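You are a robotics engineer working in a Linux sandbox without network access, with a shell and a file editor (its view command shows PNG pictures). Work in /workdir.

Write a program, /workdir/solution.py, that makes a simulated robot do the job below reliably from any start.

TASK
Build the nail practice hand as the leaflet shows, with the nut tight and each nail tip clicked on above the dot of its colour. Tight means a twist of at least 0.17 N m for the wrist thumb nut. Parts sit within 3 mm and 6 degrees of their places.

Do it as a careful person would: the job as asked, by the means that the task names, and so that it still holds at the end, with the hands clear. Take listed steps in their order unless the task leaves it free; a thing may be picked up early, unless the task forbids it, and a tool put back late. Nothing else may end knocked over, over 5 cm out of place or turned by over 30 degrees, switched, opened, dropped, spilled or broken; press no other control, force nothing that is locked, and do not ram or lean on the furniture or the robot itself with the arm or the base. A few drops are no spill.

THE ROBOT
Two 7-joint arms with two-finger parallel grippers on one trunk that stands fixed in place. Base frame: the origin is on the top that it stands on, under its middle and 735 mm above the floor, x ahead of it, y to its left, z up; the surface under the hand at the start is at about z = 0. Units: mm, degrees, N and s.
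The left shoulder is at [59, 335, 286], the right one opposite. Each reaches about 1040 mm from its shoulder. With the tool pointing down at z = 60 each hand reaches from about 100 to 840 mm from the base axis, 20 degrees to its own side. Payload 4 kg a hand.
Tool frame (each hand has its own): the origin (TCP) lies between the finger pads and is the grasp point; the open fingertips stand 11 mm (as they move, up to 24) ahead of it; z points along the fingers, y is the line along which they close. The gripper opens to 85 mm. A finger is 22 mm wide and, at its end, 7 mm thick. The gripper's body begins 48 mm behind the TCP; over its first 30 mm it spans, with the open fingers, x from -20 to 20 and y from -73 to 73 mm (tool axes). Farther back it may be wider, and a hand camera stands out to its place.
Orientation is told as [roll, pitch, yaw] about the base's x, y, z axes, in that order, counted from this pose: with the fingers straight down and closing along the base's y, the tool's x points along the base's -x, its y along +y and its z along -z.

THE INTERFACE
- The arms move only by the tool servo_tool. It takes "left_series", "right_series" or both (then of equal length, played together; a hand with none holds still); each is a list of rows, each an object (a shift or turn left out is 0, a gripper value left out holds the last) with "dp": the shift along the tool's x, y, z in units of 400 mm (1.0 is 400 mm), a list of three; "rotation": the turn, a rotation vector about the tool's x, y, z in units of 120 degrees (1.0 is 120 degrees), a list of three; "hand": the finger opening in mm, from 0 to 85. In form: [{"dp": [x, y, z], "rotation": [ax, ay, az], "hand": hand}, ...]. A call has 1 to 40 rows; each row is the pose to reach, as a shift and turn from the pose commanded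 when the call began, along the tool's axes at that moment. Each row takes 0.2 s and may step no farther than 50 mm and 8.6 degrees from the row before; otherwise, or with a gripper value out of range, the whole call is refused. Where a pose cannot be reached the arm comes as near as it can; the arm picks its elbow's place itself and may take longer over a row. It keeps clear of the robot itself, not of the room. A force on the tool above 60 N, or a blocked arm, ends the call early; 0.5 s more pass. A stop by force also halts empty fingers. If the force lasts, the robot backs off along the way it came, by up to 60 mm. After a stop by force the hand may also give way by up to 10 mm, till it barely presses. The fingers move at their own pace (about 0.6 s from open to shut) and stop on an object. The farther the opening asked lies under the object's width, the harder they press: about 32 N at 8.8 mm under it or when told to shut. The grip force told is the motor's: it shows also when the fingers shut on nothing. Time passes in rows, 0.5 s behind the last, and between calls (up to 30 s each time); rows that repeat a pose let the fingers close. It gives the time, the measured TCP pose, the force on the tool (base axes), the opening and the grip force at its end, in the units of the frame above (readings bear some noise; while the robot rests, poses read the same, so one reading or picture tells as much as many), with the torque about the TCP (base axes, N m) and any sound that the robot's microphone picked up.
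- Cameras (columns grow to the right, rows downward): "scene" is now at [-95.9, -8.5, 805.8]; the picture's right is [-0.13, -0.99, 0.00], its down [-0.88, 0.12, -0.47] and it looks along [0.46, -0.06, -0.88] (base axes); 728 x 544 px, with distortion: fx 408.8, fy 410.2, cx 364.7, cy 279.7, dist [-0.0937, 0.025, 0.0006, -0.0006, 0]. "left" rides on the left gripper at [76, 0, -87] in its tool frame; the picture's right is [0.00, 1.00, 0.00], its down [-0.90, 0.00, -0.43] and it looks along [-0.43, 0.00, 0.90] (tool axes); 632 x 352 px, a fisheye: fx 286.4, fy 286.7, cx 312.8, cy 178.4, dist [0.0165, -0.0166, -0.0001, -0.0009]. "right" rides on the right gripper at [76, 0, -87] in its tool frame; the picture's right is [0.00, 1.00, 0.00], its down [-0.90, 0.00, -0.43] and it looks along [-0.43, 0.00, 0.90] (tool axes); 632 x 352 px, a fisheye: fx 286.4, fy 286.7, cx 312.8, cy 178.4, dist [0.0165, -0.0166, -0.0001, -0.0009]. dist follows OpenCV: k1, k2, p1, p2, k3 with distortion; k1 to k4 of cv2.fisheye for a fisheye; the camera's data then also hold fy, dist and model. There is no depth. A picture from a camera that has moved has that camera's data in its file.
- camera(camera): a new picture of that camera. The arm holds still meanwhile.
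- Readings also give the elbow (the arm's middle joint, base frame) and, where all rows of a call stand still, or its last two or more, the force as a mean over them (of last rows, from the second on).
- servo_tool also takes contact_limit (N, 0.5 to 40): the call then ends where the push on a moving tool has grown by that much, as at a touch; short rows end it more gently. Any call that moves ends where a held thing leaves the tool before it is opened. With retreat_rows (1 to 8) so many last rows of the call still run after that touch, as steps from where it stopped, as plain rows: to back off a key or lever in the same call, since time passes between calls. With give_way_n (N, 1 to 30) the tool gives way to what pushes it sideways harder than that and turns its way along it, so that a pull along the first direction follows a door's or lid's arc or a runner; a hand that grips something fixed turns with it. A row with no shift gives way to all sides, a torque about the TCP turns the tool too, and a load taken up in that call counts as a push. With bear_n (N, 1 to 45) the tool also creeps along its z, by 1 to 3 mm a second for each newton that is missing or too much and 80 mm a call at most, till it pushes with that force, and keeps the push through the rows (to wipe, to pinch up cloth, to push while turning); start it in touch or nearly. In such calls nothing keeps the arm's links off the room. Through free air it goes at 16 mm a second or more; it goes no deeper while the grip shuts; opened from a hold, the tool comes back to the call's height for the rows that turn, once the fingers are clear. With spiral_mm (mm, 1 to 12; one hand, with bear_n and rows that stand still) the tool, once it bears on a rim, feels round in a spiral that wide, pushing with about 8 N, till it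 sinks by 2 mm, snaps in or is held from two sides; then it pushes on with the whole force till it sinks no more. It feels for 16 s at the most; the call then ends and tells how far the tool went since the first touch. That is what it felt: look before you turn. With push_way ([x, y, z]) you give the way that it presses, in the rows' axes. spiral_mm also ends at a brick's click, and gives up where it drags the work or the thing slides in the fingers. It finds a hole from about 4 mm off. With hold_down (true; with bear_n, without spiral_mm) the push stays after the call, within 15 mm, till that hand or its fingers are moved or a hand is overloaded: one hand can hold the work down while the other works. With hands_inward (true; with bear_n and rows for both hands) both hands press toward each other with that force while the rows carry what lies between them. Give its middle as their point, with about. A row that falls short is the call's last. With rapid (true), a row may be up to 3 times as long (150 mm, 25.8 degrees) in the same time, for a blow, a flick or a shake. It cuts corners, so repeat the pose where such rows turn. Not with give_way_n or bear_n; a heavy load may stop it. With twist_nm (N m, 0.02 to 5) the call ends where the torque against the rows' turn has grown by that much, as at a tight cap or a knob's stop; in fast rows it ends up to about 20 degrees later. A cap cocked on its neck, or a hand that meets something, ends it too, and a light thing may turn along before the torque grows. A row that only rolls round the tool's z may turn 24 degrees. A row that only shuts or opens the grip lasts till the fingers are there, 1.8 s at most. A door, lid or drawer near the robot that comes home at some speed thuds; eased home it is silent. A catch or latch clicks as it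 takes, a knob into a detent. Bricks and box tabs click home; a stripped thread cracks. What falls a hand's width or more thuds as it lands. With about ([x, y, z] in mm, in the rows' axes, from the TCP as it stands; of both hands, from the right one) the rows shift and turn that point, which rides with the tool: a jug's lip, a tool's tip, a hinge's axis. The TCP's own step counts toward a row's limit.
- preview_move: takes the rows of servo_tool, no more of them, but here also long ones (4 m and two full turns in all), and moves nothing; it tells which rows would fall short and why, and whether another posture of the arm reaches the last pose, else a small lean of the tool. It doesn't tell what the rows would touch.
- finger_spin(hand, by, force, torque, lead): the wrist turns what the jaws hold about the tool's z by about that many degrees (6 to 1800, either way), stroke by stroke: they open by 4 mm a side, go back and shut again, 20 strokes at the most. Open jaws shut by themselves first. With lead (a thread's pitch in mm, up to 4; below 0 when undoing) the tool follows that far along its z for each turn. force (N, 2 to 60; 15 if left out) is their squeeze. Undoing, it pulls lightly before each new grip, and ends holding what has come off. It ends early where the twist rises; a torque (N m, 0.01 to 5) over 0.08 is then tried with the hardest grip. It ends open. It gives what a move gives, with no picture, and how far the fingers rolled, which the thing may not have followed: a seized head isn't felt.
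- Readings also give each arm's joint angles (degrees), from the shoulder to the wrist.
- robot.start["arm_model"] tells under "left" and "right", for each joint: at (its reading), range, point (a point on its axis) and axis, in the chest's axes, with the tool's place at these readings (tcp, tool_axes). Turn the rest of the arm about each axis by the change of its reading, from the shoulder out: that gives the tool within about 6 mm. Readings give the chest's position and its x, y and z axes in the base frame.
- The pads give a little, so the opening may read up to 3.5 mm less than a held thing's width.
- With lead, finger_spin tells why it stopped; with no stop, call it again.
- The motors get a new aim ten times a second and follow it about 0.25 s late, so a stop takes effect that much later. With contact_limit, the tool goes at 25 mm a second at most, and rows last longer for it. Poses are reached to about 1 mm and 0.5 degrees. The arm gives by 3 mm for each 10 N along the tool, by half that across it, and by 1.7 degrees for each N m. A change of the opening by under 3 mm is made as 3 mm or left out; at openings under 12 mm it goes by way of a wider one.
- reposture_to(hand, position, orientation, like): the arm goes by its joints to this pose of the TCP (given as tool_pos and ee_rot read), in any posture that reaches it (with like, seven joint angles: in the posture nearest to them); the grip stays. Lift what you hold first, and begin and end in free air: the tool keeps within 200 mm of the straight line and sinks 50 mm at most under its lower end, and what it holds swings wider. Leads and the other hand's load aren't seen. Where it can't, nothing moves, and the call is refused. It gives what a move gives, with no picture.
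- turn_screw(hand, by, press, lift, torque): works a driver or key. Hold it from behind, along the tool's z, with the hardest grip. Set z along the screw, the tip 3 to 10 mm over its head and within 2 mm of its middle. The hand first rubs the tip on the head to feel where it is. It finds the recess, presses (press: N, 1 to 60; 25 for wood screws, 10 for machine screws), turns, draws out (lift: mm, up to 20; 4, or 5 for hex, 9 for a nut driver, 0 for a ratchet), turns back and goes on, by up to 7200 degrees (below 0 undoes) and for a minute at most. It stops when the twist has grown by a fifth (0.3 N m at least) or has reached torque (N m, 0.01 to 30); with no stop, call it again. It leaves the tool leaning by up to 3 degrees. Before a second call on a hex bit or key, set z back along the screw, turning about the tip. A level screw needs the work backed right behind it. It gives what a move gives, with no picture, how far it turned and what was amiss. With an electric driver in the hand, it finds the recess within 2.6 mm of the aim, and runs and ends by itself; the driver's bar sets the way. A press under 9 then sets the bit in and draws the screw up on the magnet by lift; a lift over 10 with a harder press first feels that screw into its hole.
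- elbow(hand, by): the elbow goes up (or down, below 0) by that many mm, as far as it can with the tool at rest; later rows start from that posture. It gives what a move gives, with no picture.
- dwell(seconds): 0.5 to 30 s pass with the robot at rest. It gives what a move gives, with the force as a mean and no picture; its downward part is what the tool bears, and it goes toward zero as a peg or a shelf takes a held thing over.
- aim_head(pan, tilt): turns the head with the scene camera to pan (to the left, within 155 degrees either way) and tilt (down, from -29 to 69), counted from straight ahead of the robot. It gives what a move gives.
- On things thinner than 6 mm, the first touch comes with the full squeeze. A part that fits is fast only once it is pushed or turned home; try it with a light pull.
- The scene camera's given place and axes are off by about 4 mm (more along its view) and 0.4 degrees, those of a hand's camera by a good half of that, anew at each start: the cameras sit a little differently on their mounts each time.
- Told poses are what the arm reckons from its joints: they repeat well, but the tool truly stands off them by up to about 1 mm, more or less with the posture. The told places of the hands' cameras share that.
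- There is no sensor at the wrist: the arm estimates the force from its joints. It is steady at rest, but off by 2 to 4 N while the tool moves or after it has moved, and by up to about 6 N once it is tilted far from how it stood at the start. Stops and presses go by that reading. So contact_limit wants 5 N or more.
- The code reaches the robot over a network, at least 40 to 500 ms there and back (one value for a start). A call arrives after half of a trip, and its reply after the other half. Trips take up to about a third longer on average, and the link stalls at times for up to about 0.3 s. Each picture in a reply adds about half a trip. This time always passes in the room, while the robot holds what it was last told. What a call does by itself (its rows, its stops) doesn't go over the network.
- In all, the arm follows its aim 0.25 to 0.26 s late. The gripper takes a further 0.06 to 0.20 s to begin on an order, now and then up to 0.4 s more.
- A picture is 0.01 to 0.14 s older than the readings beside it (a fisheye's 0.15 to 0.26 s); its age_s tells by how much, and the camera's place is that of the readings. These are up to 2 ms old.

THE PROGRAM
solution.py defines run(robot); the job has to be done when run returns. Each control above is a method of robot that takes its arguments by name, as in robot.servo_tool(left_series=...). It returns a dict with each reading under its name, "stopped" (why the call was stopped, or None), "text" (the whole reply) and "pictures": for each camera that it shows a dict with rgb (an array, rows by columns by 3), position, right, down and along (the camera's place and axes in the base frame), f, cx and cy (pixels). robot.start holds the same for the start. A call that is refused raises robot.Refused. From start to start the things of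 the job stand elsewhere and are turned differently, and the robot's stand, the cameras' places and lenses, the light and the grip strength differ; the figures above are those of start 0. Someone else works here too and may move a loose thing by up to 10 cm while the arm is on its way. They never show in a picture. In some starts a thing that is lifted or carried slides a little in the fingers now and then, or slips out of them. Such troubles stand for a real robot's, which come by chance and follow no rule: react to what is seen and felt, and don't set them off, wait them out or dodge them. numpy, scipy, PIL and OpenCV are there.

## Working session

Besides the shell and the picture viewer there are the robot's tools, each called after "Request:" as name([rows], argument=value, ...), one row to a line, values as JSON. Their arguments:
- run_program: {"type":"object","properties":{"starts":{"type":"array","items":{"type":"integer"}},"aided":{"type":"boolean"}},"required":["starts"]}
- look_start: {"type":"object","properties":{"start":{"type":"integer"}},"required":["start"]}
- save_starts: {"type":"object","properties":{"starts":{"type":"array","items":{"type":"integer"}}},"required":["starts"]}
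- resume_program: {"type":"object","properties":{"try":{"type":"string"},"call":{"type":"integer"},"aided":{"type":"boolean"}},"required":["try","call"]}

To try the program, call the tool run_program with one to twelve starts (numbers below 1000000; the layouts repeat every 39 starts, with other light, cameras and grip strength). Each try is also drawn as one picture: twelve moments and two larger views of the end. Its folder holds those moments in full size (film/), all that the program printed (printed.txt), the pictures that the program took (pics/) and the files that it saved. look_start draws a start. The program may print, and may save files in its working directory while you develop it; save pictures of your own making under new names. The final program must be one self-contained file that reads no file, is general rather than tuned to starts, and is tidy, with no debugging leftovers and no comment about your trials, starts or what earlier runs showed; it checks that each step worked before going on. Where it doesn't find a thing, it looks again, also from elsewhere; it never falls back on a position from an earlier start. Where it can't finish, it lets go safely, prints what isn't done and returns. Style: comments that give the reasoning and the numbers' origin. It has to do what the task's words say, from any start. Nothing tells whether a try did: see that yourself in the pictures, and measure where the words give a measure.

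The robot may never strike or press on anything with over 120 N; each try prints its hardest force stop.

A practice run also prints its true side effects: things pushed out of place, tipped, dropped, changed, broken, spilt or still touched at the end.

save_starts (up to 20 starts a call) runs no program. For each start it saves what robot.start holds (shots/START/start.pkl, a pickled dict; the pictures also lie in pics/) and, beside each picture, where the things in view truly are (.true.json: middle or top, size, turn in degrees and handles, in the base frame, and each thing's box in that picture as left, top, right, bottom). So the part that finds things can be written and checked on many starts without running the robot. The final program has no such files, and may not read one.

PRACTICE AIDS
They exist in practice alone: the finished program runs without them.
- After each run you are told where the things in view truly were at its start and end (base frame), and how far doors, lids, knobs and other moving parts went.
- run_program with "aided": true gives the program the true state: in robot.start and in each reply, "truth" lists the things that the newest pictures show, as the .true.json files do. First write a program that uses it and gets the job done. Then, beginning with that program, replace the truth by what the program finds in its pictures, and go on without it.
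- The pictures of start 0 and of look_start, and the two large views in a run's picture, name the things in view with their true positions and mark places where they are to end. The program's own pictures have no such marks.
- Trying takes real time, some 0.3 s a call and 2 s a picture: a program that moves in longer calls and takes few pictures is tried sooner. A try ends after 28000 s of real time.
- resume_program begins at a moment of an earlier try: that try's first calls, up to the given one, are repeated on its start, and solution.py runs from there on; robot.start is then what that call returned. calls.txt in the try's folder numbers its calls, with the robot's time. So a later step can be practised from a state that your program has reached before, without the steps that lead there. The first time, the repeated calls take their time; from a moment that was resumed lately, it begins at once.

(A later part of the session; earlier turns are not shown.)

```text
  rest [220.3 143.1   0.6] yaw -177.4 tilt 0.0 0.95 0.61 T[219, 144] z0 yaw -177 tilt 0
  base finger [ 1.   0.2  0.2  0.  -0.  -0.1] 0.96 0.43 T[252, 180] z26 yaw 174 tilt 0 [253.4 180.1  26.8] yaw 173.4 tilt 0.0
  in hand [1.1 0.4 0.1] [-0.   0.1 -0. ] 0.87 0.49 0.42 [256.4 214.6  70.8] yaw 173.4 tilt 0.3 T[255, 214] z70 yaw 174 tilt 0
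  in hand [1.4 0.5 0. ] [-0.  -0.2  0.2] 0.94 0.49 0.25 [256.5 214.4  70.7] yaw 173.6 tilt 0.1 T[255, 214] z70 yaw 174 tilt 0
  touch [ 0.1  0.7  1.1  0.1  0.  -0.1] [ 0.1 -0.3  4.8] 0
  push [256.8 215.4  64.9] [ 0.4 -0.5  8.9] 0
  push [256.8 215.7  64.9] [-0.5 -3.2 15.7] 0
  [480] servo_tool heard: snap
  push [256.7 215.5  63.5] [-1.8 -4.7 16.4] 1
  rest [220.3 143.1   0.5] yaw -177.4 tilt 0.0 0.96 0.56 T[219, 144] z0 yaw -177 tilt 0
  sits purple tip [1.  0.9 0.3 0.  0.  0.8] 0.89 1.00 T[256, 217] z37 yaw 174 tilt 0 wanted [256.5 215.5  37. ] yaw 173.5 tilt 0.0
== teal tip 485
-- mount teal tip [('left', [64.0, -10.0])] None 485
  stock [('teal tip', [141.0, -232.0], 0.94)] dropped []
  ways 0.660 0.338
  located teal tip [ 140.5 -232.    -0.4] yaw -27.0 tilt 0.0 0.96 1.00 0.30 T[140, -232] z0 yaw -26 tilt 0
  colour {'teal tip': 0.2}
  at grip [-0.2 -0.   0.4 -0.   0.4 -0. ] [ 2.1  0.1 -1.3]
  gripped 13.9 42.1 [-0.2  0.4 -0.   0.  -0.   0.4] 0.92
  rest [218.4 144.1  -0.2] yaw -177.3 tilt 0.0 0.92 0.37 T[219, 144] z0 yaw -177 tilt 0
  base little finger [ 0.4  0.1  0.9  0.  -0.   0.2] 0.93 0.37 T[281, 165] z26 yaw 157 tilt 0 [280.8 165.7  26.7] yaw 156.8 tilt 0.0
  in hand [-0.5  0.4 -0.1] [-0.  -0.2  0.3] 0.85 0.53 0.51 [293.4 190.8  69.9] yaw 156.8 tilt 0.5 T[293, 190] z70 yaw 157 tilt 0
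  in hand [-0.3  0.6 -0.6] [-0.  -1.1  0.5] 0.90 0.50 0.38 [293.3 191.   69.4] yaw 157.0 tilt 1.4 T[293, 190] z70 yaw 157 tilt 0
  touch [-0.2 -0.2 -0.2  0.1 -0.  -0.2] [ 1.  -0.8  6.2] 0
  push [291.8 190.7  64. ] [-0.1  0.  15.9] 0
  [512] servo_tool heard: snap
  push [291.8 190.9  62.8] [-1.3  1.2 19.6] 1
  rest [218.8 144.   -0.6] yaw -177.4 tilt 0.0 0.99 0.40 T[219, 144] z0 yaw -177 tilt 0
  sits teal tip [ 0.1  0.2 -0.1  0.   0.  -0.1] 0.99 0.88 T[292, 191] z37 yaw 157 tilt 0 wanted [292.3 192.   35.9] yaw 156.5 tilt 0.0
The hand is built, its nut tight and all tips clicked on.
calls 520 real 1772 cpu 87 t 1135.5

start 5: the program ran to its end; ended at 5135 s after 1789 calls; force stops 0; side effects: nh rest on the floor; nh tray r on the floor; nh palm on the floor; nh finger0 on the floor; nh tip0 on the floor; nh finger1 on the floor; picture: runs/020_start5/film.png
truly, at the start (base frame, mm): practice hand rest middle [292.0, 207.0, 31.0], turned -84.0 degrees; palm piece middle [422.0, 454.0, 16.0], turned -86.0 degrees; practice thumb middle [394.0, -144.0, 12.0], turned -89.0 degrees; practice finger middle [393.0, 21.0, 12.0], turned 93.0 degrees; practice long finger middle [409.0, -95.0, 12.0], turned -89.0 degrees; practice finger middle [403.0, -193.0, 12.0], turned -89.0 degrees; practice little finger middle [395.0, -46.0, 12.0], turned -89.0 degrees; hand back piece middle [367.0, 599.0, 10.0], turned 75.0 degrees; red nail tip middle [175.0, -241.0, 4.0], turned 41.0 degrees; white nail tip middle [273.0, -186.0, 8.0], turned 13.0 degrees; pink nail tip middle [312.0, -7.0, 8.0], turned -144.0 degrees; purple nail tip middle [306.0, -96.0, 8.0], turned -89.0 degrees; teal nail tip middle [315.0, -164.0, 8.0], turned 172.0 degrees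; wrist thumb nut middle [247.0, 557.0, 7.0], turned 157.0 degrees; finger parts tray middle [376.0, -95.0, 5.0], turned -89.0 degrees; practice hand leaflet middle [647.0, 175.0, 133.0], turned -91.0 degrees
truly, at the end (base frame, mm): practice hand rest middle [109.0, -664.0, -712.0], turned 52.0 degrees; pink nail tip middle [-67.0, -566.0, -731.0], turned -127.0 degrees; teal nail tip middle [-173.0, 157.0, -731.0], turned -91.0 degrees; palm parts tray middle [386.0, 518.0, 5.0], turned -86.0 degrees
truly, parts that move: card reader enter key slides from 0 (shut) to 2 (open) mm: -0 at the start, -0 to -0 on the way, -0 at the end; card reader cancel key slides from 0 (shut) to 2 (open) mm: -0 at the start, -0 to -0 on the way, -0 at the end; card reader five key slides from 0 (shut) to 2 (open) mm: -0 at the start, -0 to -0 on the way, -0 at the end
27.3   0. ] yaw 93.9 tilt 0.0', np.float64(0.98)), 'grey tray': ('[645.2 561.5  -0. ] yaw 19.9 tilt 0.0', np.float64(0.23))}
survey 0.93 {'rest': ('[ 887.  -195.5    0. ] yaw 89.1 tilt 0.0', np.float64(0.28)), 'green tray': ('[387.2 527.3   0. ] yaw 93.9 tilt 0.0', np.float64(0.98)), 'grey tray': ('[639.9 575.4   0. ] yaw 3.9 tilt 0.0', np.float64(0.26))}
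survey 0.93 {'rest': ('[ 887.  -195.5    0. ] yaw 89.1 tilt 0.0', np.float64(0.28)), 'green tray': ('[387.2 527.3   0. ] yaw 93.9 tilt 0.0', np.float64(0.98)), 'grey tray': ('[645.4 542.6   0. ] yaw 4.1 tilt 0.0', np.float64(0.51))}
survey 0.93 {'rest': ('[ 887.  -195.5    0. ] yaw 89.1 tilt 0.0', np.float64(0.28)), 'green tray': ('[385.8 526.4  -0. ] yaw 94.0 tilt 0.0', np.float64(0.99)), 'grey tray': ('[645.4 542.6   0. ] yaw 4.1 tilt 0.0', np.float64(0.51))}
survey 0.93 {'rest': ('[ 887.  -195.5    0. ] yaw 89.1 tilt 0.0', np.float64(0.28)), 'green tray': ('[385.8 526.4  -0. ] yaw 94.0 tilt 0.0', np.float64(0.99)), 'grey tray': ('[645.4 542.6   0. ] yaw 4.1 tilt 0.0', np.float64(0.51))}
Trying again: the leaflet, the rest or a tray is not to be seen.
survey 0.93 {'rest': ('[ 887.4 -238.1    0. ] yaw 86.5 tilt 0.0', np.float64(0.27)), 'green tray': ('[387.3 527.4   0. ] yaw 93.9 tilt 0.0', np.float64(0.98)), 'grey tray': ('[647.3 562.4   0. ] yaw 20.1 tilt 0.0', np.float64(0.24))}
survey 0.93 {'rest': ('[ 882.2 -154.5   -0. ] yaw 89.2 tilt 0.0', np.float64(0.27)), 'green tray': ('[387.3 527.4   0. ] yaw 93.9 tilt 0.0', np.float64(0.98)), 'grey tray': ('[640.7 564.2   0. ] yaw 4.1 tilt 0.0', np.float64(0.29))}
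survey 0.93 {'rest': ('[ 882.2 -154.5   -0. ] yaw 89.2 tilt 0.0', np.float64(0.27)), 'green tray': ('[387.3 527.4   0. ] yaw 93.9 tilt 0.0', np.float64(0.98)), 'grey tray': ('[640.7 564.2   0. ] yaw 4.1 tilt 0.0', np.float64(0.29))}
survey 0.93 {'rest': ('[ 878.9 -152.7   -0.1] yaw 91.3 tilt 0.0', np.float64(0.28)), 'green tray': ('[385.9 526.4  -0. ] yaw 94.0 tilt 0.0', np.float64(0.99)), 'grey tray': ('[640.7 564.2   0. ] yaw 4.1 tilt 0.0', np.float64(0.29))}
survey 0.93 {'rest': ('[ 878.9 -152.7   -0.1] yaw 91.3 tilt 0.0', np.float64(0.28)), 'green tray': ('[385.9 526.4  -0. ] yaw 94.0 tilt 0.0', np.float64(0.99)), 'grey tray': ('[640.7 564.2   0. ] yaw 4.1 tilt 0.0', np.float64(0.29))}
Trying again: the leaflet, the rest or a tray is not to be seen.
Going on without it: the teal tip could not be put on.
Not done: white tip, pink tip, purple tip, teal tip.
calls 1790 real 6539 cpu 1728 t 5134.8

start 6: the program ran to its end; ended at 1416 s after 619 calls; force stops 0; side effects: none; picture: runs/020_start6/film.png
truly, at the start (base frame, mm): practice hand rest middle [542.0, 34.0, 31.0], turned -171.0 degrees; palm piece middle [791.0, 3.0, 16.0], turned 170.0 degrees; practice thumb middle [216.0, -52.0, 12.0], turned -180.0 degrees; practice finger middle [376.0, -44.0, 12.0], turned 166.0 degrees; practice long finger middle [313.0, -130.0, 12.0], turned -87.0 degrees; practice finger middle [167.0, -61.0, 12.0], turned -180.0 degrees; practice little finger middle [314.0, -54.0, 12.0], turned -180.0 degrees; hand back piece middle [919.0, -20.0, 10.0], turned 170.0 degrees; red nail tip middle [166.0, 192.0, 4.0], turned -48.0 degrees; white nail tip middle [330.0, 62.0, 8.0], turned 171.0 degrees; pink nail tip middle [368.0, 67.0, 8.0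], turned 107.0 degrees; purple nail tip middle [265.0, 35.0, 8.0], turned -180.0 degrees; teal nail tip middle [100.0, 45.0, 4.0], turned -105.0 degrees; wrist thumb nut middle [981.0, 74.0, 11.0], turned -134.0 degrees; practice hand leaflet middle [462.0, -307.0, 133.0], turned -179.0 degrees; finger parts tray middle [265.0, -35.0, 5.0], turned -180.0 degrees
truly, at the end (base frame, mm): practice hand rest middle [542.0, 34.0, 31.0], turned -171.0 degrees; palm piece middle [561.0, -10.0, 26.0], turned -171.0 degrees; practice thumb middle [499.0, -5.0, 34.0], turned -115.0 degrees; practice finger middle [510.0, 62.0, 34.0], turned -150.0 degrees; practice long finger middle [537.0, 79.0, 34.0], turned -166.0 degrees; practice finger middle [571.0, 74.0, 34.0], turned 179.0 degrees; practice little finger middle [602.0, 62.0, 34.0], turned 162.0 degrees; hand back piece middle [561.0, -11.0, 44.0], turned -171.0 degrees; red nail tip middle [474.0, 7.0, 41.0], turned -115.0 degrees; white nail tip middle [492.0, 94.0, 41.0], turned -150.0 degrees; pink nail tip middle [527.0, 121.0, 41.0], turned -166.0 degrees; purple nail tip middle [571.0, 110.0, 41.0], turned -180.0 degrees; teal nail tip middle [611.0, 90.0, 41.0], turned 162.0 degrees; wrist thumb nut middle [571.0, -42.0, 57.0], turned 26.0 degrees; day cream jar middle [370.0, -590.0, 217.0], turned -180.0 degrees; payment card middle [490.0, -550.0, 185.0], turned 90.0 degrees
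truly, parts that move: card reader enter key slides from 0 (shut) to 2 (open) mm: -0 at the start, -0 to -0 on the way, -0 at the end; card reader cancel key slides from 0 (shut) to 2 (open) mm: -0 at the start, -0 to -0 on the way, -0 at the end; card reader five key slides from 0 (shut) to 2 (open) mm: -0 at the start, -0 to -0 on the way, -0 at the end
.2 10. ] 0
  [564] servo_tool heard: snap
  push [570.8 109.   61.4] [-5.7 -0.3 17.5] 1
  rest [542.   34.5  -0.3] yaw -171.2 tilt 0.0 0.92 0.42 T[542, 34] z0 yaw -171 tilt 0
  sits purple tip [ 0.8  0.4 -0.1  0.  -0.   0.6] 0.95 1.00 T[571, 110] z37 yaw -180 tilt 0 wanted [570.1 110.5  36.2] yaw 179.7 tilt 0.0
== teal tip 569
-- carry teal tip [('left', [168.0, 30.0])] [174.6  39.6   4. ] yaw -89.8 tilt 0.0 569
  stock [('teal tip', [100.0, 45.0], 0.95)] dropped []
  ways 0.650 0.284
  located teal tip [100.4  45.3  -0.3] yaw -105.6 tilt 0.0 0.96 1.00 0.31 T[100, 45] z0 yaw -105 tilt 0
  colour {'teal tip': 0.2}
  at grip [ 0.1 -0.1  0.1  0.4  0.1 -0.1] [-0.9  2.  -0.2]
  gripped 14.0 34.4 [ 0.5  0.6 -0.   0.   0.   0.6] 0.85
  in hand [-0.2 -0.3 -0. ] [0.  0.  0.3] 0.94 0.50 0.37 [174.4  39.5  44.3] yaw -89.3 tilt 0.1 T[175, 39] z45 yaw -89 tilt 0
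  in hand [-0.3 -0.3 -1.3] [0.  3.7 0.9] 0.97 0.49 0.27 [174.3  39.4  43. ] yaw -88.8 tilt 3.7 T[175, 39] z45 yaw -89 tilt 0
  [585] servo_tool stopped in row 6 (left hand): the force on the tool changed by as much as was asked; the commanded pose now lies on the row's line, as far along as the tool got
-- mount teal tip [('left', [0.0, 0.0])] None 588
  stock [('teal tip', [174.0, 40.0], 0.93)] dropped []
  ways 0.662 0.228
  located teal tip [174.4  39.7   3.1] yaw -89.8 tilt 0.0 0.96 1.00 0.29 T[175, 39] z4 yaw -89 tilt 0
  colour {'teal tip': 0.1}
  at grip [0.3 0.  0.2 0.4 0.  0. ] [-2.1  3.8 -2.1]
  gripped 14.0 34.5 [-0.4 -0.3  0.   0.  -0.   1. ] 0.93
  rest [541.7  34.7  -0.2] yaw -171.2 tilt 0.0 0.90 0.42 T[542, 34] z0 yaw -171 tilt 0
  base little finger [ 0.7  0.7  0.9  0.  -0.   0.2] 0.88 0.53 T[602, 63] z26 yaw 163 tilt 0 [601.7  63.4  26.7] yaw 162.9 tilt 0.0
  in hand [-0.  -0.3 -0. ] [ 0.   0.2 -0.2] 0.86 0.49 0.45 [609.9  90.3  70.2] yaw 162.7 tilt 0.3 T[611, 90] z71 yaw 162 tilt 0
  in hand [ 0.5 -0.4 -0.7] [0.  1.7 0.2] 0.90 0.49 0.43 [610.2  90.7  69.5] yaw 163.1 tilt 1.7 T[611, 90] z71 yaw 162 tilt 0
  touch [ 0.  -0.2 -0.3 -0.3 -0.4  0. ] [-0.7 -0.6  3.8] 0
  push [610.3  88.8  62.1] [-1.9  0.  10.2] 0
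  [612] servo_tool heard: snap
  push [610.4  88.9  61.3] [-1.1  1.7 13.9] 1
  rest [542.   34.5  -0.5] yaw -171.3 tilt 0.0 0.95 0.41 T[542, 34] z0 yaw -171 tilt 0
  sits teal tip [ 1.2  1.  -0.1 -0.  -0.   0.9] 0.97 1.00 T[611, 90] z37 yaw 162 tilt 0 wanted [609.9  90.1  36. ] yaw 162.6 tilt 0.0
The hand is built, its nut tight and all tips clicked on.
calls 620 real 2058 cpu 121 t 1416.3

start 8: the program ran to its end; ended at 1222 s after 575 calls; force stops 0; side effects: none; picture: runs/020_start8/film.png
truly, at the start (base frame, mm): practice hand rest middle [313.0, 226.0, 31.0], turned -89.0 degrees; palm piece middle [442.0, 435.0, 16.0], turned -89.0 degrees; practice thumb middle [235.0, 63.0, 8.0], turned -13.0 degrees; practice finger middle [500.0, 168.0, 8.0], turned 67.0 degrees; practice long finger middle [432.0, -105.0, 12.0], turned 113.0 degrees; practice finger middle [411.0, -183.0, 12.0], turned -90.0 degrees; practice little finger middle [404.0, -36.0, 12.0], turned -90.0 degrees; hand back piece middle [441.0, 565.0, 10.0], turned -89.0 degrees; red nail tip middle [281.0, -7.0, 8.0], turned 149.0 degrees; white nail tip middle [301.0, -208.0, 8.0], turned -65.0 degrees; pink nail tip middle [265.0, -260.0, 4.0], turned -142.0 degrees; purple nail tip middle [239.0, -209.0, 4.0], turned 51.0 degrees; teal nail tip middle [298.0, -81.0, 8.0], turned -153.0 degrees; wrist thumb nut middle [240.0, 564.0, 7.0], turned -63.0 degrees; practice hand leaflet middle [664.0, 217.0, 133.0], turned -91.0 degrees; finger parts tray middle [385.0, -85.0, 5.0], turned -90.0 degrees
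truly, at the end (base frame, mm): practice hand rest middle [313.0, 226.0, 31.0], turned -89.0 degrees; palm piece middle [360.0, 238.0, 26.0], turned -88.0 degrees; practice thumb middle [346.0, 177.0, 34.0], turned -33.0 degrees; practice finger middle [283.0, 197.0, 34.0], turned -69.0 degrees; practice long finger middle [268.0, 226.0, 34.0], turned -85.0 degrees; practice finger middle [278.0, 259.0, 34.0], turned -100.0 degrees; practice little finger middle [294.0, 289.0, 34.0], turned -118.0 degrees; hand back piece middle [359.0, 238.0, 44.0], turned -89.0 degrees; red nail tip middle [331.0, 154.0, 41.0], turned -34.0 degrees; white nail tip middle [249.0, 184.0, 41.0], turned -67.0 degrees; pink nail tip middle [225.0, 222.0, 41.0], turned -83.0 degrees; purple nail tip middle [242.0, 265.0, 41.0], turned -97.0 degrees; teal nail tip middle [267.0, 302.0, 41.0], turned -115.0 degrees; wrist thumb nut middle [393.0, 243.0, 57.0], turned -150.0 degrees; palm parts tray middle [410.0, 501.0, 5.0], turned -89.0 degrees
truly, parts that move: card reader enter key slides from 0 (shut) to 2 (open) mm: -0 at the start, -0 to -0 on the way, -0 at the end
rd: snap
  push [244.9 264.4  63.2] [-0.6  0.3 16.8] 1
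  rest [313.5 224.8  -0.7] yaw -89.4 tilt 0.0 0.90 0.41 T[313, 226] z0 yaw -89 tilt 0
  sits purple tip [0.2 0.9 0.2 0.  0.  0.9] 0.95 0.89 T[242, 265] z37 yaw -97 tilt 0 wanted [242.3 263.5  35.8] yaw -98.5 tilt 0.0
== teal tip 522
-- mount teal tip [('right', [-63.0, 0.0])] None 522
  stock [('teal tip', [298.0, -81.0], 0.98)] dropped []
  ways 0.658 0.330
  located teal tip [298.  -81.1   4. ] yaw -152.5 tilt 0.0 0.96 1.00 0.30 T[298, -81] z4 yaw -153 tilt 0
  colour {'teal tip': 0.1}
  at grip [ 0.6  0.5 -0.6  0.   0.   0. ] [-2.5 -2.6 -0.1]
  gripped 14.0 33.9 [ 1.   0.2 -0.  -0.  -0.  -1.5] 0.89
  rest [312.3 226.2  -0.1] yaw -89.2 tilt 0.0 0.82 0.43 T[313, 226] z0 yaw -89 tilt 0
  base little finger [ 0.1 -0.5  0.2 -0.   0.  -2.4] 0.91 0.63 T[294, 288] z26 yaw -118 tilt 0 [293.  288.3  26.1] yaw -117.8 tilt 0.0
  in hand [-0.1 -0.4 -0. ] [0.  0.2 0.1] 0.88 0.53 0.44 [267.7 300.6  70.1] yaw -115.3 tilt 0.1 T[268, 300] z70 yaw -114 tilt 0
  in hand [ 0.2 -0.5 -0.5] [0.  1.6 0.6] 0.91 0.51 0.42 [267.5 300.8  69.6] yaw -114.8 tilt 1.6 T[268, 300] z70 yaw -114 tilt 0
  touch [ 0.3  0.3  1.2  0.1 -0.2  0. ] [-0.3 -0.1  4.6] 0
  push [268.2 301.7  62.1] [-1.4 -1.9  9.7] 0
  push [268.2 301.7  62. ] [-2.2 -3.8 14. ] 0
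  push [268.2 301.8  61.9] [-2.8 -5.8 18.2] 0
  push [268.2 301.8  61.7] [-2.9 -6.5 19.7] 0
  push [268.2 301.9  61.6] [-3.1 -7.2 21. ] 0
  rest [312.4 226.3  -0.1] yaw -89.2 tilt 0.0 0.85 0.40 T[313, 226] z0 yaw -89 tilt 0
  base little finger [-0.2  0.1  0.3  0.   0.  -1.8] 0.91 0.64 T[294, 288] z26 yaw -117 tilt 0 [292.7 289.1  26.2] yaw -117.1 tilt 0.0
  in hand [-0.2 -0.1 -0. ] [0.  0.1 0.2] 0.82 0.51 0.51 [267.1 301.6  70. ] yaw -115.1 tilt 0.1 T[267, 301] z70 yaw -114 tilt 2
  in hand [ 0.2 -0.1 -0.6] [0.  0.7 0.5] 0.85 0.51 0.47 [266.8 301.7  69.5] yaw -114.8 tilt 0.6 T[267, 301] z70 yaw -114 tilt 2
  touch [0.5 0.6 2.5 0.1 0.1 0.2] [-0.3 -1.3  4.6] 0
  touch [0.4 0.2 0.8 0.1 0.  0.2] [-1.3 -0.6  3.8] 0
  push [267.6 302.1  61.5] [-2.  -1.8  8.7] 0
  push [267.6 302.3  61.5] [-2.  -4.7 14.6] 0
  [567] servo_tool heard: snap
  push [267.7 302.1  60.6] [-2.  -6.6 16.5] 1
  rest [312.9 226.3  -0.2] yaw -89.3 tilt 0.0 0.88 0.41 T[313, 226] z0 yaw -89 tilt 0
  sits teal tip [-0.5  1.   0.1  0.  -0.   1.4] 0.97 1.00 T[267, 302] z37 yaw -115 tilt 0 wanted [267.4 301.4  36.3] yaw -115.4 tilt 0.0
The hand is built, its nut tight and all tips clicked on.
calls 576 real 1834 cpu 163 t 1221.5

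start 14: the program ran to its end; ended at 1070 s after 557 calls; force stops 0; side effects: none; picture: runs/020_start14/film.png
truly, at the start (base frame, mm): practice hand rest middle [276.0, 204.0, 31.0], turned -80.0 degrees; palm piece middle [342.0, 440.0, 16.0], turned -87.0 degrees; practice thumb middle [312.0, -126.0, 12.0], turned 95.0 degrees; practice finger middle [368.0, -13.0, 12.0], turned -4.0 degrees; practice long finger middle [318.0, -85.0, 12.0], turned -90.0 degrees; practice finger middle [311.0, -183.0, 12.0], turned -90.0 degrees; practice little finger middle [304.0, -36.0, 12.0], turned -90.0 degrees; hand back piece middle [326.0, 580.0, 10.0], turned 10.0 degrees; red nail tip middle [176.0, -77.0, 8.0], turned -176.0 degrees; white nail tip middle [214.0, -239.0, 4.0], turned 102.0 degrees; pink nail tip middle [200.0, -30.0, 8.0], turned -87.0 degrees; purple nail tip middle [158.0, -225.0, 4.0], turned -86.0 degrees; teal nail tip middle [213.0, -75.0, 8.0], turned -81.0 degrees; wrist thumb nut middle [146.0, 507.0, 7.0], turned -158.0 degrees; practice hand leaflet middle [562.0, 201.0, 133.0], turned -91.0 degrees; card reader cancel key middle [787.0, 246.0, 210.0], slid to -0.0 (shut 0.0, open 2.0)
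truly, at the end (base frame, mm): practice hand rest middle [276.0, 204.0, 31.0], turned -80.0 degrees; palm piece middle [320.0, 223.0, 26.0], turned -80.0 degrees; practice thumb middle [317.0, 161.0, 34.0], turned -24.0 degrees; practice finger middle [250.0, 171.0, 34.0], turned -60.0 degrees; practice long finger middle [232.0, 198.0, 34.0], turned -75.0 degrees; practice finger middle [236.0, 232.0, 34.0], turned -90.0 degrees; practice little finger middle [247.0, 262.0, 34.0], turned -106.0 degrees; hand back piece middle [320.0, 223.0, 44.0], turned -80.0 degrees; red nail tip middle [305.0, 136.0, 41.0], turned -24.0 degrees; white nail tip middle [219.0, 153.0, 41.0], turned -60.0 degrees; pink nail tip middle [191.0, 187.0, 41.0], turned -75.0 degrees; purple nail tip middle [200.0, 231.0, 41.0], turned -88.0 degrees; teal nail tip middle [219.0, 271.0, 41.0], turned -106.0 degrees; wrist thumb nut middle [352.0, 233.0, 57.0], turned 124.0 degrees; till plug middle [800.0, 590.0, 197.0], turned 180.0 degrees; desk bell middle [810.0, -480.0, 216.0], turned 180.0 degrees
truly, parts that move: card reader cancel key slides from 0 (shut) to 2 (open) mm: -0 at the start, -0 to -0 on the way, -0 at the end; card reader enter key slides from 0 (shut) to 2 (open) mm: -0 at the start, -0 to -0 on the way, -0 at the end
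.0, -75.0], 0.96), ('purple tip', [146.0, -208.0], 0.89)] dropped []
  ways 0.544 0.372
  located purple tip [ 145.9 -208.5   -0.4] yaw -88.1 tilt 0.0 0.93 0.88 0.39 T[146, -208] z0 yaw -88 tilt 0
  colour {'pink tip': 1.6, 'purple tip': 0.4}
  at grip [-0.  -0.3 -0.3  0.2  0.  -0.1] [0.9 0.  1. ]
  gripped 13.9 29.9 [ 0.6 -1.5 -0.   0.  -0.  -0.8] 0.81
  rest [275.6 203.1  -0.5] yaw -79.9 tilt 0.0 0.95 0.39 T[276, 204] z0 yaw -80 tilt 0
  base finger [ 0.4  0.6  0.9  0.   0.  -0.7] 0.92 0.50 T[237, 232] z26 yaw -90 tilt 0 [235.3 230.8  26.4] yaw -89.7 tilt 0.0
  in hand [ 0.4 -0.3  0.1] [0.  0.4 0.1] 0.91 0.63 0.35 [199.3 229.9  70.1] yaw -88.9 tilt 0.3 T[199, 231] z70 yaw -88 tilt 0
  in hand [ 0.7 -0.4 -0.1] [0.  0.9 0.2] 0.92 0.63 0.32 [199.  229.9  69.9] yaw -88.8 tilt 0.8 T[199, 231] z70 yaw -88 tilt 0
  touch [ 0.2 -0.1  0.1 -0.  -0.3  0.2] [-0.5 -0.5  6.3] 0
  [522] servo_tool heard: snap
  push [202.6 231.3  63.1] [-1.2 -0.5 16.6] 1
  rest [275.6 203.2  -0.9] yaw -79.9 tilt 0.0 0.96 0.41 T[276, 204] z0 yaw -80 tilt 0
  sits purple tip [-0.3  0.8 -0.2 -0.   0.   0.1] 0.88 0.85 T[200, 231] z37 yaw -88 tilt 0 wanted [199.  229.6  35.6] yaw -89.0 tilt 0.0
== teal tip 527
-- mount teal tip [('right', [8.0, 0.0])] None 527
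  stock [('teal tip', [213.0, -75.0], 0.9)] dropped []
  ways 0.525 0.261
  located teal tip [212.8 -75.    3.4] yaw -81.7 tilt 0.0 0.91 1.00 0.39 T[213, -75] z4 yaw -81 tilt 0
  colour {'teal tip': 0.2}
  at grip [ 0.4 -0.1 -0.   0.   0.  -0.2] [2.1 0.4 0.1]
  gripped 13.9 30.2 [ 0.1 -0.4  0.  -0.   0.   0.7] 0.97
  rest [276.4 203.8  -0.5] yaw -79.8 tilt 0.0 0.98 0.35 T[276, 204] z0 yaw -80 tilt 0
  base little finger [-1.   0.1  0.1 -0.   0.   0.6] 0.96 0.62 T[247, 262] z26 yaw -105 tilt 0 [245.9 262.5  25.6] yaw -105.2 tilt 0.0
  in hand [ 0.1 -0.1  0. ] [ 0.  -0.   0.1] 0.73 0.50 0.48 [217.6 270.   69.8] yaw -105.6 tilt 0.1 T[218, 270] z70 yaw -105 tilt 0
  in hand [ 0.4 -0.1 -0.5] [-0.  -2.4  0. ] 0.68 0.51 0.49 [217.2 270.   69.2] yaw -105.8 tilt 2.3 T[218, 270] z70 yaw -105 tilt 0
  touch [ 0.2  0.8  1.3  0.  -0.2 -0.3] [ 1.3 -0.1  2.6] 0
  [549] servo_tool heard: snap
  push [219.8 270.3  61. ] [ 1.6 -1.1  7.1] 1
  rest [276.6 203.5  -0.4] yaw -79.9 tilt 0.0 0.94 0.41 T[276, 204] z0 yaw -80 tilt 0
  sits teal tip [-0.7  0.3  0.3  0.  -0.   0.9] 0.97 1.00 T[219, 271] z37 yaw -106 tilt 0 wanted [219.4 270.1  36.1] yaw -106.0 tilt 0.0
The hand is built, its nut tight and all tips clicked on.
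calls 558 real 1628 cpu 114 t 1069.7

start 16: the program ran to its end; ended at 1235 s after 518 calls; force stops 0; side effects: none; picture: runs/020_start16/film.png
truly, at the start (base frame, mm): practice hand rest middle [370.0, 200.0, 31.0], turned 96.0 degrees; palm piece middle [411.0, 419.0, 16.0], turned -87.0 degrees; practice thumb middle [438.0, -158.0, 12.0], turned -45.0 degrees; practice finger middle [411.0, 13.0, 12.0], turned -90.0 degrees; practice long finger middle [476.0, -235.0, 8.0], turned -86.0 degrees; practice finger middle [404.0, -93.0, 12.0], turned -92.0 degrees; practice little finger middle [404.0, -36.0, 12.0], turned -90.0 degrees; hand back piece middle [372.0, 553.0, 10.0], turned -57.0 degrees; red nail tip middle [316.0, -20.0, 8.0], turned 81.0 degrees; white nail tip middle [167.0, 35.0, 4.0], turned 107.0 degrees; pink nail tip middle [315.0, 13.0, 8.0], turned -90.0 degrees; purple nail tip middle [315.0, -85.0, 8.0], turned -90.0 degrees; teal nail tip middle [305.0, -257.0, 4.0], turned 55.0 degrees; wrist thumb nut middle [307.0, 436.0, 11.0], turned 57.0 degrees; practice hand leaflet middle [647.0, 261.0, 133.0], turned -88.0 degrees; finger parts tray middle [385.0, -85.0, 5.0], turned -90.0 degrees
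truly, at the end (base frame, mm): practice hand rest middle [369.0, 200.0, 31.0], turned 96.0 degrees; palm piece middle [324.0, 184.0, 26.0], turned 96.0 degrees; practice thumb middle [333.0, 245.0, 34.0], turned 151.0 degrees; practice finger middle [397.0, 231.0, 34.0], turned 117.0 degrees; practice long finger middle [414.0, 203.0, 34.0], turned 101.0 degrees; practice finger middle [407.0, 170.0, 34.0], turned 86.0 degrees; practice little finger middle [394.0, 140.0, 34.0], turned 70.0 degrees; hand back piece middle [324.0, 184.0, 44.0], turned 97.0 degrees; red nail tip middle [346.0, 269.0, 41.0], turned 152.0 degrees; white nail tip middle [430.0, 247.0, 41.0], turned 115.0 degrees; pink nail tip middle [457.0, 211.0, 41.0], turned 102.0 degrees; purple nail tip middle [444.0, 167.0, 41.0], turned 87.0 degrees; teal nail tip middle [421.0, 130.0, 41.0], turned 68.0 degrees; wrist thumb nut middle [291.0, 176.0, 57.0], turned 137.0 degrees; palm parts tray middle [376.0, 484.0, 5.0], turned -87.0 degrees
ock [('teal tip', [304.0, -258.0], 0.97), ('purple tip', [314.0, -86.0], 0.96)] dropped []
  ways 0.758 0.293
  located purple tip [314.1 -85.6   4.1] yaw -90.0 tilt 0.0 0.98 1.00 0.22 T[315, -85] z4 yaw -90 tilt 0
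  colour {'pink tip': 2.0, 'purple tip': 0.2}
  at grip [ 0.3  0.   0.4  0.2 -0.1 -0.1] [0.2 0.3 1.7]
  gripped 14.1 31.0 [ 0.2 -0.5 -0.   0.   0.  -0.3] 0.93
  rest [368.3 199.2  -0.1] yaw 96.0 tilt 0.0 0.90 0.44 T[369, 200] z0 yaw 96 tilt 0
  base finger [ 0.3  0.1  0.6 -0.  -0.  -0.8] 0.92 0.51 T[407, 170] z26 yaw 86 tilt 0 [407.3 169.5  26.5] yaw 86.1 tilt 0.0
  in hand [-0.8 -0.7 -0.1] [ 0.  -0.2  0.1] 0.91 0.50 0.37 [441.5 166.   70. ] yaw 86.5 tilt 0.4 T[442, 166] z70 yaw 87 tilt 0
  in hand [-0.8 -0.8 -0.3] [ 0.  -1.2  0.4] 0.92 0.50 0.30 [441.5 165.9  69.8] yaw 86.8 tilt 1.4 T[442, 166] z70 yaw 87 tilt 0
  touch [ 0.5 -0.3  0.6  0.  -0.   0.2] [-0.2  0.9  5. ] 0
  [484] servo_tool heard: snap
  push [443.2 166.8  61.8] [-1.5  1.9 12.5] 1
  rest [367.9 199.2  -0.3] yaw 96.0 tilt 0.0 0.90 0.40 T[369, 200] z0 yaw 96 tilt 0
  sits purple tip [ 0.8 -1.   0.1  0.  -0.   0.8] 0.98 1.00 T[444, 167] z37 yaw 87 tilt 0 wanted [442.4 167.3  36.2] yaw 86.9 tilt 0.0
== teal tip 489
-- mount teal tip [('left', [-34.0, 0.0])] None 489
  stock [('teal tip', [304.0, -258.0], 0.96)] dropped []
  ways 0.750 0.274
  located teal tip [ 304.3 -257.9    0.2] yaw 55.9 tilt 0.0 0.98 1.00 0.23 T[305, -257] z0 yaw 55 tilt 0
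  colour {'teal tip': 0.2}
  at grip [-0.1  0.   0.3 -0.1  0.1 -0.1] [-0.5  0.9 -0.2]
  gripped 14.1 31.3 [-0.5 -1.4 -0.   0.  -0.   1.3] 0.94
  rest [368.  198.9   0.2] yaw 95.9 tilt 0.0 0.92 0.61 T[369, 200] z0 yaw 96 tilt 0
  base little finger [-0.3  0.5  0.3 -0.  -0.  -0.2] 0.88 0.50 T[393, 140] z26 yaw 70 tilt 0 [392.8 138.8  26.5] yaw 69.6 tilt 0.0
  in hand [ 0.2 -0.   0. ] [-0.  -0.2 -0.1] 0.79 0.65 0.47 [420.1 129.2  69.8] yaw 70.0 tilt 0.2 T[421, 131] z70 yaw 68 tilt 0
  in hand [ 0.5 -0.1 -0.2] [-0.2 -2.6 -0.3] 0.84 0.63 0.42 [419.8 129.4  69.5] yaw 69.8 tilt 2.4 T[421, 131] z70 yaw 68 tilt 0
  touch [ 0.7 -0.7  1.1 -0.2 -0.1 -0.2] [-1.2 -0.5  6.8] 0
  [511] servo_tool heard: snap
  push [420.1 129.6  62.2] [-1.3  1.  11.6] 1
  rest [367.8 199.3   0.1] yaw 95.9 tilt 0.0 0.92 0.61 T[369, 200] z0 yaw 96 tilt 0
  sits teal tip [ 0.6  0.3  0.  -0.  -0.  -2.2] 0.98 1.00 T[421, 130] z37 yaw 68 tilt 0 wanted [419.9 128.7  36.6] yaw 69.8 tilt 0.0
The hand is built, its nut tight and all tips clicked on.
calls 519 real 1870 cpu 111 t 1234.6

start 17: the program ran to its end; ended at 1361 s after 594 calls; force stops 0; side effects: none; picture: runs/020_start17/film.png
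truly, at the start (base frame, mm): practice hand rest middle [541.0, 38.0, 31.0], turned -177.0 degrees; palm piece middle [786.0, 18.0, 16.0], turned 156.0 degrees; practice thumb middle [223.0, -50.0, 12.0], turned 178.0 degrees; practice finger middle [491.0, -145.0, 8.0], turned 88.0 degrees; practice long finger middle [271.0, -68.0, 12.0], turned 178.0 degrees; practice finger middle [173.0, -57.0, 12.0], turned 178.0 degrees; practice little finger middle [321.0, -56.0, 12.0], turned 178.0 degrees; hand back piece middle [902.0, -60.0, 10.0], turned 119.0 degrees; red nail tip middle [301.0, 62.0, 8.0], turned 161.0 degrees; white nail tip middle [369.0, 29.0, 8.0], turned -172.0 degrees; pink nail tip middle [100.0, 35.0, 4.0], turned 35.0 degrees; purple nail tip middle [339.0, 70.0, 8.0], turned 83.0 degrees; teal nail tip middle [244.0, 35.0, 8.0], turned -11.0 degrees; wrist thumb nut middle [911.0, 76.0, 11.0], turned 51.0 degrees; practice hand leaflet middle [538.0, -306.0, 133.0], turned -176.0 degrees; finger parts tray middle [272.0, -35.0, 5.0], turned 178.0 degrees
truly, at the end (base frame, mm): practice hand rest middle [541.0, 38.0, 31.0], turned -178.0 degrees; palm piece middle [554.0, -8.0, 26.0], turned -178.0 degrees; practice thumb middle [493.0, 3.0, 34.0], turned -121.0 degrees; practice finger middle [512.0, 69.0, 34.0], turned -157.0 degrees; practice long finger middle [541.0, 83.0, 34.0], turned -172.0 degrees; practice finger middle [574.0, 73.0, 34.0], turned 172.0 degrees; practice little finger middle [603.0, 58.0, 34.0], turned 155.0 degrees; hand back piece middle [554.0, -8.0, 44.0], turned -176.0 degrees; red nail tip middle [470.0, 17.0, 41.0], turned -121.0 degrees; white nail tip middle [497.0, 102.0, 41.0], turned -158.0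 degrees; pink nail tip middle [535.0, 126.0, 41.0], turned -172.0 degrees; purple nail tip middle [578.0, 109.0, 41.0], turned 174.0 degrees; teal nail tip middle [615.0, 85.0, 41.0], turned 156.0 degrees; wrist thumb nut middle [560.0, -41.0, 57.0], turned -136.0 degrees; day cream jar middle [370.0, -590.0, 217.0], turned -180.0 degrees; payment card middle [490.0, -550.0, 185.0], turned 90.0 degrees
truly, parts that move: card reader enter key slides from 0 (shut) to 2 (open) mm: -0 at the start, -0 to -0 on the way, -0 at the end; card reader cancel key slides from 0 (shut) to 2 (open) mm: -0 at the start, -0 to -0 on the way, -0 at the end
0. ] [ 1.5 -0.4  1.1]
  gripped 14.0 39.1 [-0.2 -0.  -0.   0.   0.  -1.2] 0.84
  rest [539.9  38.4   0.3] yaw -177.8 tilt 0.0 0.93 0.44 T[541, 38] z0 yaw -178 tilt 0
  base finger [ 0.6 -1.4  0.7  0.  -0.  -0.7] 0.87 0.50 T[573, 73] z26 yaw 172 tilt 0 [572.9  73.5  27. ] yaw 172.4 tilt 0.0
  in hand [-0.   0.4 -0. ] [-0.  -0.2  0. ] 0.81 0.51 0.43 [576.5 110.5  70. ] yaw 173.4 tilt 0.2 T[577, 111] z70 yaw 175 tilt 0
  in hand [-0.2  0.5 -0.1] [ 0.  -4.9 -0.4] 0.81 0.50 0.48 [576.4 110.3  69.9] yaw 173.0 tilt 4.8 T[577, 111] z70 yaw 175 tilt 0
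  touch [ 0.6 -0.2  0.1  0.1 -0.2  0.3] [ 1.  -0.2  4.1] 0
  push [578.6 108.7  62.1] [-1.5  1.1 10.9] 0
  push [578.7 108.7  62. ] [-2.3  2.4 16.9] 0
  push [578.7 108.6  61.9] [-2.7  2.4 18.3] 0
  [557] servo_tool heard: snap
  push [578.4 108.6  60.8] [-3.2  2.6 19.3] 1
  rest [540.1  38.1   0.1] yaw -177.9 tilt 0.0 0.93 0.40 T[541, 38] z0 yaw -178 tilt 0
  sits purple tip [ 1.  -1.  -0.1  0.  -0.   0.7] 0.91 1.00 T[578, 109] z37 yaw 174 tilt 0 wanted [576.8 110.3  36.6] yaw 173.0 tilt 0.0
== teal tip 562
-- mount teal tip [('left', [-100.0, 0.0])] None 562
  stock [('teal tip', [243.0, 35.0], 0.96)] dropped []
  ways 0.480 0.284
  located teal tip [243.5  35.2   3.6] yaw -10.7 tilt 0.0 0.90 1.00 0.42 T[244, 35] z4 yaw -11 tilt 0
  colour {'teal tip': 0.1}
  at grip [ 0.1  0.   0.3  0.2 -0.2 -0.1] [ 1.7 -0.2  1.6]
  gripped 14.0 39.4 [-0.   0.1  0.   0.  -0.  -0.5] 0.95
  rest [540.3  37.8   0.4] yaw -177.8 tilt 0.0 0.91 0.57 T[541, 38] z0 yaw -178 tilt 0
  base little finger [ 0.1 -1.5  0.1  0.  -0.  -0.3] 0.88 0.47 T[603, 58] z26 yaw 156 tilt 0 [602.5  57.4  26.5] yaw 155.8 tilt 0.0
  in hand [ 0.6 -0.5  0.1] [ 0.  -0.2  0. ] 0.93 0.51 0.40 [613.1  85.4  70.5] yaw 156.1 tilt 0.3 T[614, 86] z71 yaw 157 tilt 0
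  in hand [ 0.5 -0.5  0.5] [-0.  -1.7  0.4] 0.97 0.50 0.30 [613.1  85.4  71. ] yaw 156.5 tilt 1.8 T[614, 86] z71 yaw 157 tilt 0
  touch [ 0.6 -0.5  0.6  0.1  0.  -0. ] [-0.2  0.   4.1] 0
  push [615.   82.9  62.6] [-3.   1.2 10.4] 0
  push [615.   82.9  62.5] [-5.   1.7 15.5] 0
  push [615.   83.   62.4] [-4.5  2.  17.8] 0
  [586] servo_tool heard: snap
  push [615.   83.3  61.1] [-7.2  2.4 17.9] 1
  rest [540.2  37.8   0.1] yaw -177.8 tilt 0.0 0.92 0.60 T[541, 38] z0 yaw -178 tilt 0
  sits teal tip [ 0.9 -0.8  0.5  0.   0.  -0.2] 0.98 1.00 T[615, 85] z37 yaw 156 tilt 0 wanted [614.   85.1  36.6] yaw 156.1 tilt 0.0
The hand is built, its nut tight and all tips clicked on.
calls 595 real 2124 cpu 148 t 1360.4

start 25: the program ran to its end; ended at 1368 s after 585 calls; force stops 0; side effects: none; picture: runs/020_start25/film.png
truly, at the start (base frame, mm): practice hand rest middle [547.0, 36.0, 31.0], turned 180.0 degrees; palm piece middle [782.0, -21.0, 16.0], turned 178.0 degrees; practice thumb middle [225.0, -86.0, 12.0], turned -11.0 degrees; practice finger middle [363.0, -61.0, 12.0], turned -180.0 degrees; practice long finger middle [265.0, -68.0, 12.0], turned -180.0 degrees; practice finger middle [167.0, -61.0, 12.0], turned -180.0 degrees; practice little finger middle [314.0, -54.0, 12.0], turned 180.0 degrees; hand back piece middle [912.0, -25.0, 10.0], turned 178.0 degrees; red nail tip middle [389.0, 107.0, 4.0], turned 72.0 degrees; white nail tip middle [93.0, 61.0, 4.0], turned 145.0 degrees; pink nail tip middle [354.0, 67.0, 8.0], turned -68.0 degrees; purple nail tip middle [265.0, 35.0, 8.0], turned -180.0 degrees; teal nail tip middle [153.0, 127.0, 4.0], turned -60.0 degrees; wrist thumb nut middle [800.0, 102.0,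 11.0], turned 18.0 degrees; practice hand leaflet middle [552.0, -310.0, 133.0], turned -179.0 degrees; finger parts tray middle [265.0, -35.0, 5.0], turned -180.0 degrees
truly, at the end (base frame, mm): practice hand rest middle [547.0, 35.0, 31.0], turned 179.0 degrees; palm piece middle [558.0, -11.0, 26.0], turned 179.0 degrees; practice thumb middle [499.0, 4.0, 34.0], turned -125.0 degrees; practice finger middle [520.0, 67.0, 34.0], turned -158.0 degrees; practice long finger middle [550.0, 80.0, 34.0], turned -175.0 degrees; practice finger middle [582.0, 69.0, 34.0], turned 170.0 degrees; practice little finger middle [611.0, 53.0, 34.0], turned 153.0 degrees; hand back piece middle [559.0, -11.0, 44.0], turned 179.0 degrees; red nail tip middle [476.0, 20.0, 41.0], turned -124.0 degrees; white nail tip middle [507.0, 101.0, 41.0], turned -160.0 degrees; pink nail tip middle [546.0, 123.0, 41.0], turned -173.0 degrees; purple nail tip middle [588.0, 105.0, 41.0], turned 169.0 degrees; teal nail tip middle [624.0, 79.0, 41.0], turned 153.0 degrees; wrist thumb nut middle [563.0, -45.0, 57.0], turned -158.0 degrees; day cream jar middle [370.0, -590.0, 217.0], turned -180.0 degrees; payment card middle [490.0, -550.0, 185.0], turned 90.0 degrees
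truly, parts that move: card reader enter key slides from 0 (shut) to 2 (open) mm: -0 at the start, -0 to -0 on the way, -0 at the end; card reader five key slides from 0 (shut) to 2 (open) mm: -0 at the start, -0 to -0 on the way, -0 at the end; card reader cancel key slides from 0 (shut) to 2 (open) mm: -0 at the start, -0 to -0 on the way, -0 at the end
] 0.75 0.65 0.51 [586.3 105.8  69.7] yaw 168.6 tilt 6.8 T[588, 106] z70 yaw 171 tilt 2
  touch [-0.  -0.3  1.7 -0.   0.2 -0.2] [-2.6  1.3  4.5] 0
  touch [-0.  -0.4 -0.1  0.1 -0.2  0.3] [-1.   0.   3.1] 0
  push [588.2 103.8  62.2] [-3.3  1.4  9.3] 0
  push [588.2 103.7  62.1] [-5.6  1.5 15.7] 0
  push [588.1 103.6  62. ] [-6.7  2.3 18.8] 0
  push [588.1 103.6  62. ] [-7.7  2.9 21.1] 0
  rest [546.4  35.3  -0.1] yaw 179.7 tilt 0.0 0.92 0.40 T[547, 35] z0 yaw 179 tilt 0
  sits purple tip [ 1.5 -0.3  0.4 -0.   0.  -0.6] 0.94 1.00 T[588, 104] z38 yaw 169 tilt 0 wanted [586.1 105.9  36.4] yaw 170.6 tilt 0.0
  rest [546.8  35.5  -0.4] yaw 179.4 tilt 0.0 0.90 0.42 T[547, 35] z0 yaw 179 tilt 0
  sits purple tip [ 1.4 -1.1  2.   0.  -0.  -0.1] 0.93 1.00 T[588, 104] z38 yaw 169 tilt 0 wanted [587.  105.9  36.1] yaw 170.3 tilt 0.0
  push [588.  104.4  70.4] [-0.1  0.2 -0.2] 0
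  push [588.8 104.7  69.1] [-1.4  0.9  4.8] 0
  push [588.9 104.7  69. ] [-3.3  0.9 11.1] 0
  push [589.1 104.7  68.8] [-5.7  2.4 17.9] 0
  push [589.1 104.6  68.7] [-7.3  3.2 22.9] 0
  [546] servo_tool heard: snap
  push [588.7 104.2  67.9] [-9.8  5.1 28.7] 1
== teal tip 548
-- mount teal tip [('right', [-150.0, 0.0])] None 548
  stock [('teal tip', [153.0, 127.0], 0.97)] dropped []
  ways 0.734 0.317
  located teal tip [153.3 126.7   0.1] yaw -59.6 tilt 0.0 0.97 1.00 0.24 T[153, 127] z0 yaw -60 tilt 0
  colour {'teal tip': 0.1}
  at grip [ 0.1  0.3 -0.2 -0.3 -0.1 -0.1] [ 0.4 -0.6  1.4]
  gripped 14.1 38.7 [-0.   0.5 -0.  -0.   0.  -0.7] 0.76
  rest [548.   34.4   0.2] yaw 179.4 tilt 0.0 0.91 0.58 T[547, 35] z0 yaw 179 tilt 0
  base little finger [ 0.8 -0.8  0.2  0.  -0.   0.3] 0.90 0.47 T[611, 52] z26 yaw 154 tilt 0 [611.8  51.5  26.4] yaw 153.7 tilt 0.0
  in hand [ 0.3 -0.1  0.1] [ 0.  -0.3  0.1] 0.95 0.50 0.31 [622.8  79.8  69.6] yaw 153.5 tilt 0.4 T[622, 81] z70 yaw 153 tilt 0
  in hand [ 0.4 -0.1  0. ] [-0.  -2.5  0.2] 0.97 0.52 0.26 [622.7  79.7  69.6] yaw 153.6 tilt 2.6 T[622, 81] z70 yaw 153 tilt 0
  touch [ 0.4  0.3  0.8  0.1 -0.   0.1] [ 0.8 -1.1  3.7] 0
  push [624.8  77.5  62.2] [ 0.3 -2.3  8.3] 0
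  [576] servo_tool heard: snap
  push [624.8  77.3  61. ] [-1.5 -4.  12.8] 1
  rest [547.8  34.4  -0.2] yaw 179.5 tilt 0.0 0.91 0.60 T[547, 35] z0 yaw 179 tilt 0
  sits teal tip [ 1.3  0.1  0.1 -0.  -0.  -0.7] 0.98 1.00 T[624, 79] z37 yaw 153 tilt 0 wanted [623.8  78.3  36.3] yaw 153.4 tilt 0.0
The hand is built, its nut tight and all tips clicked on.
calls 586 real 2037 cpu 122 t 1368.0
```

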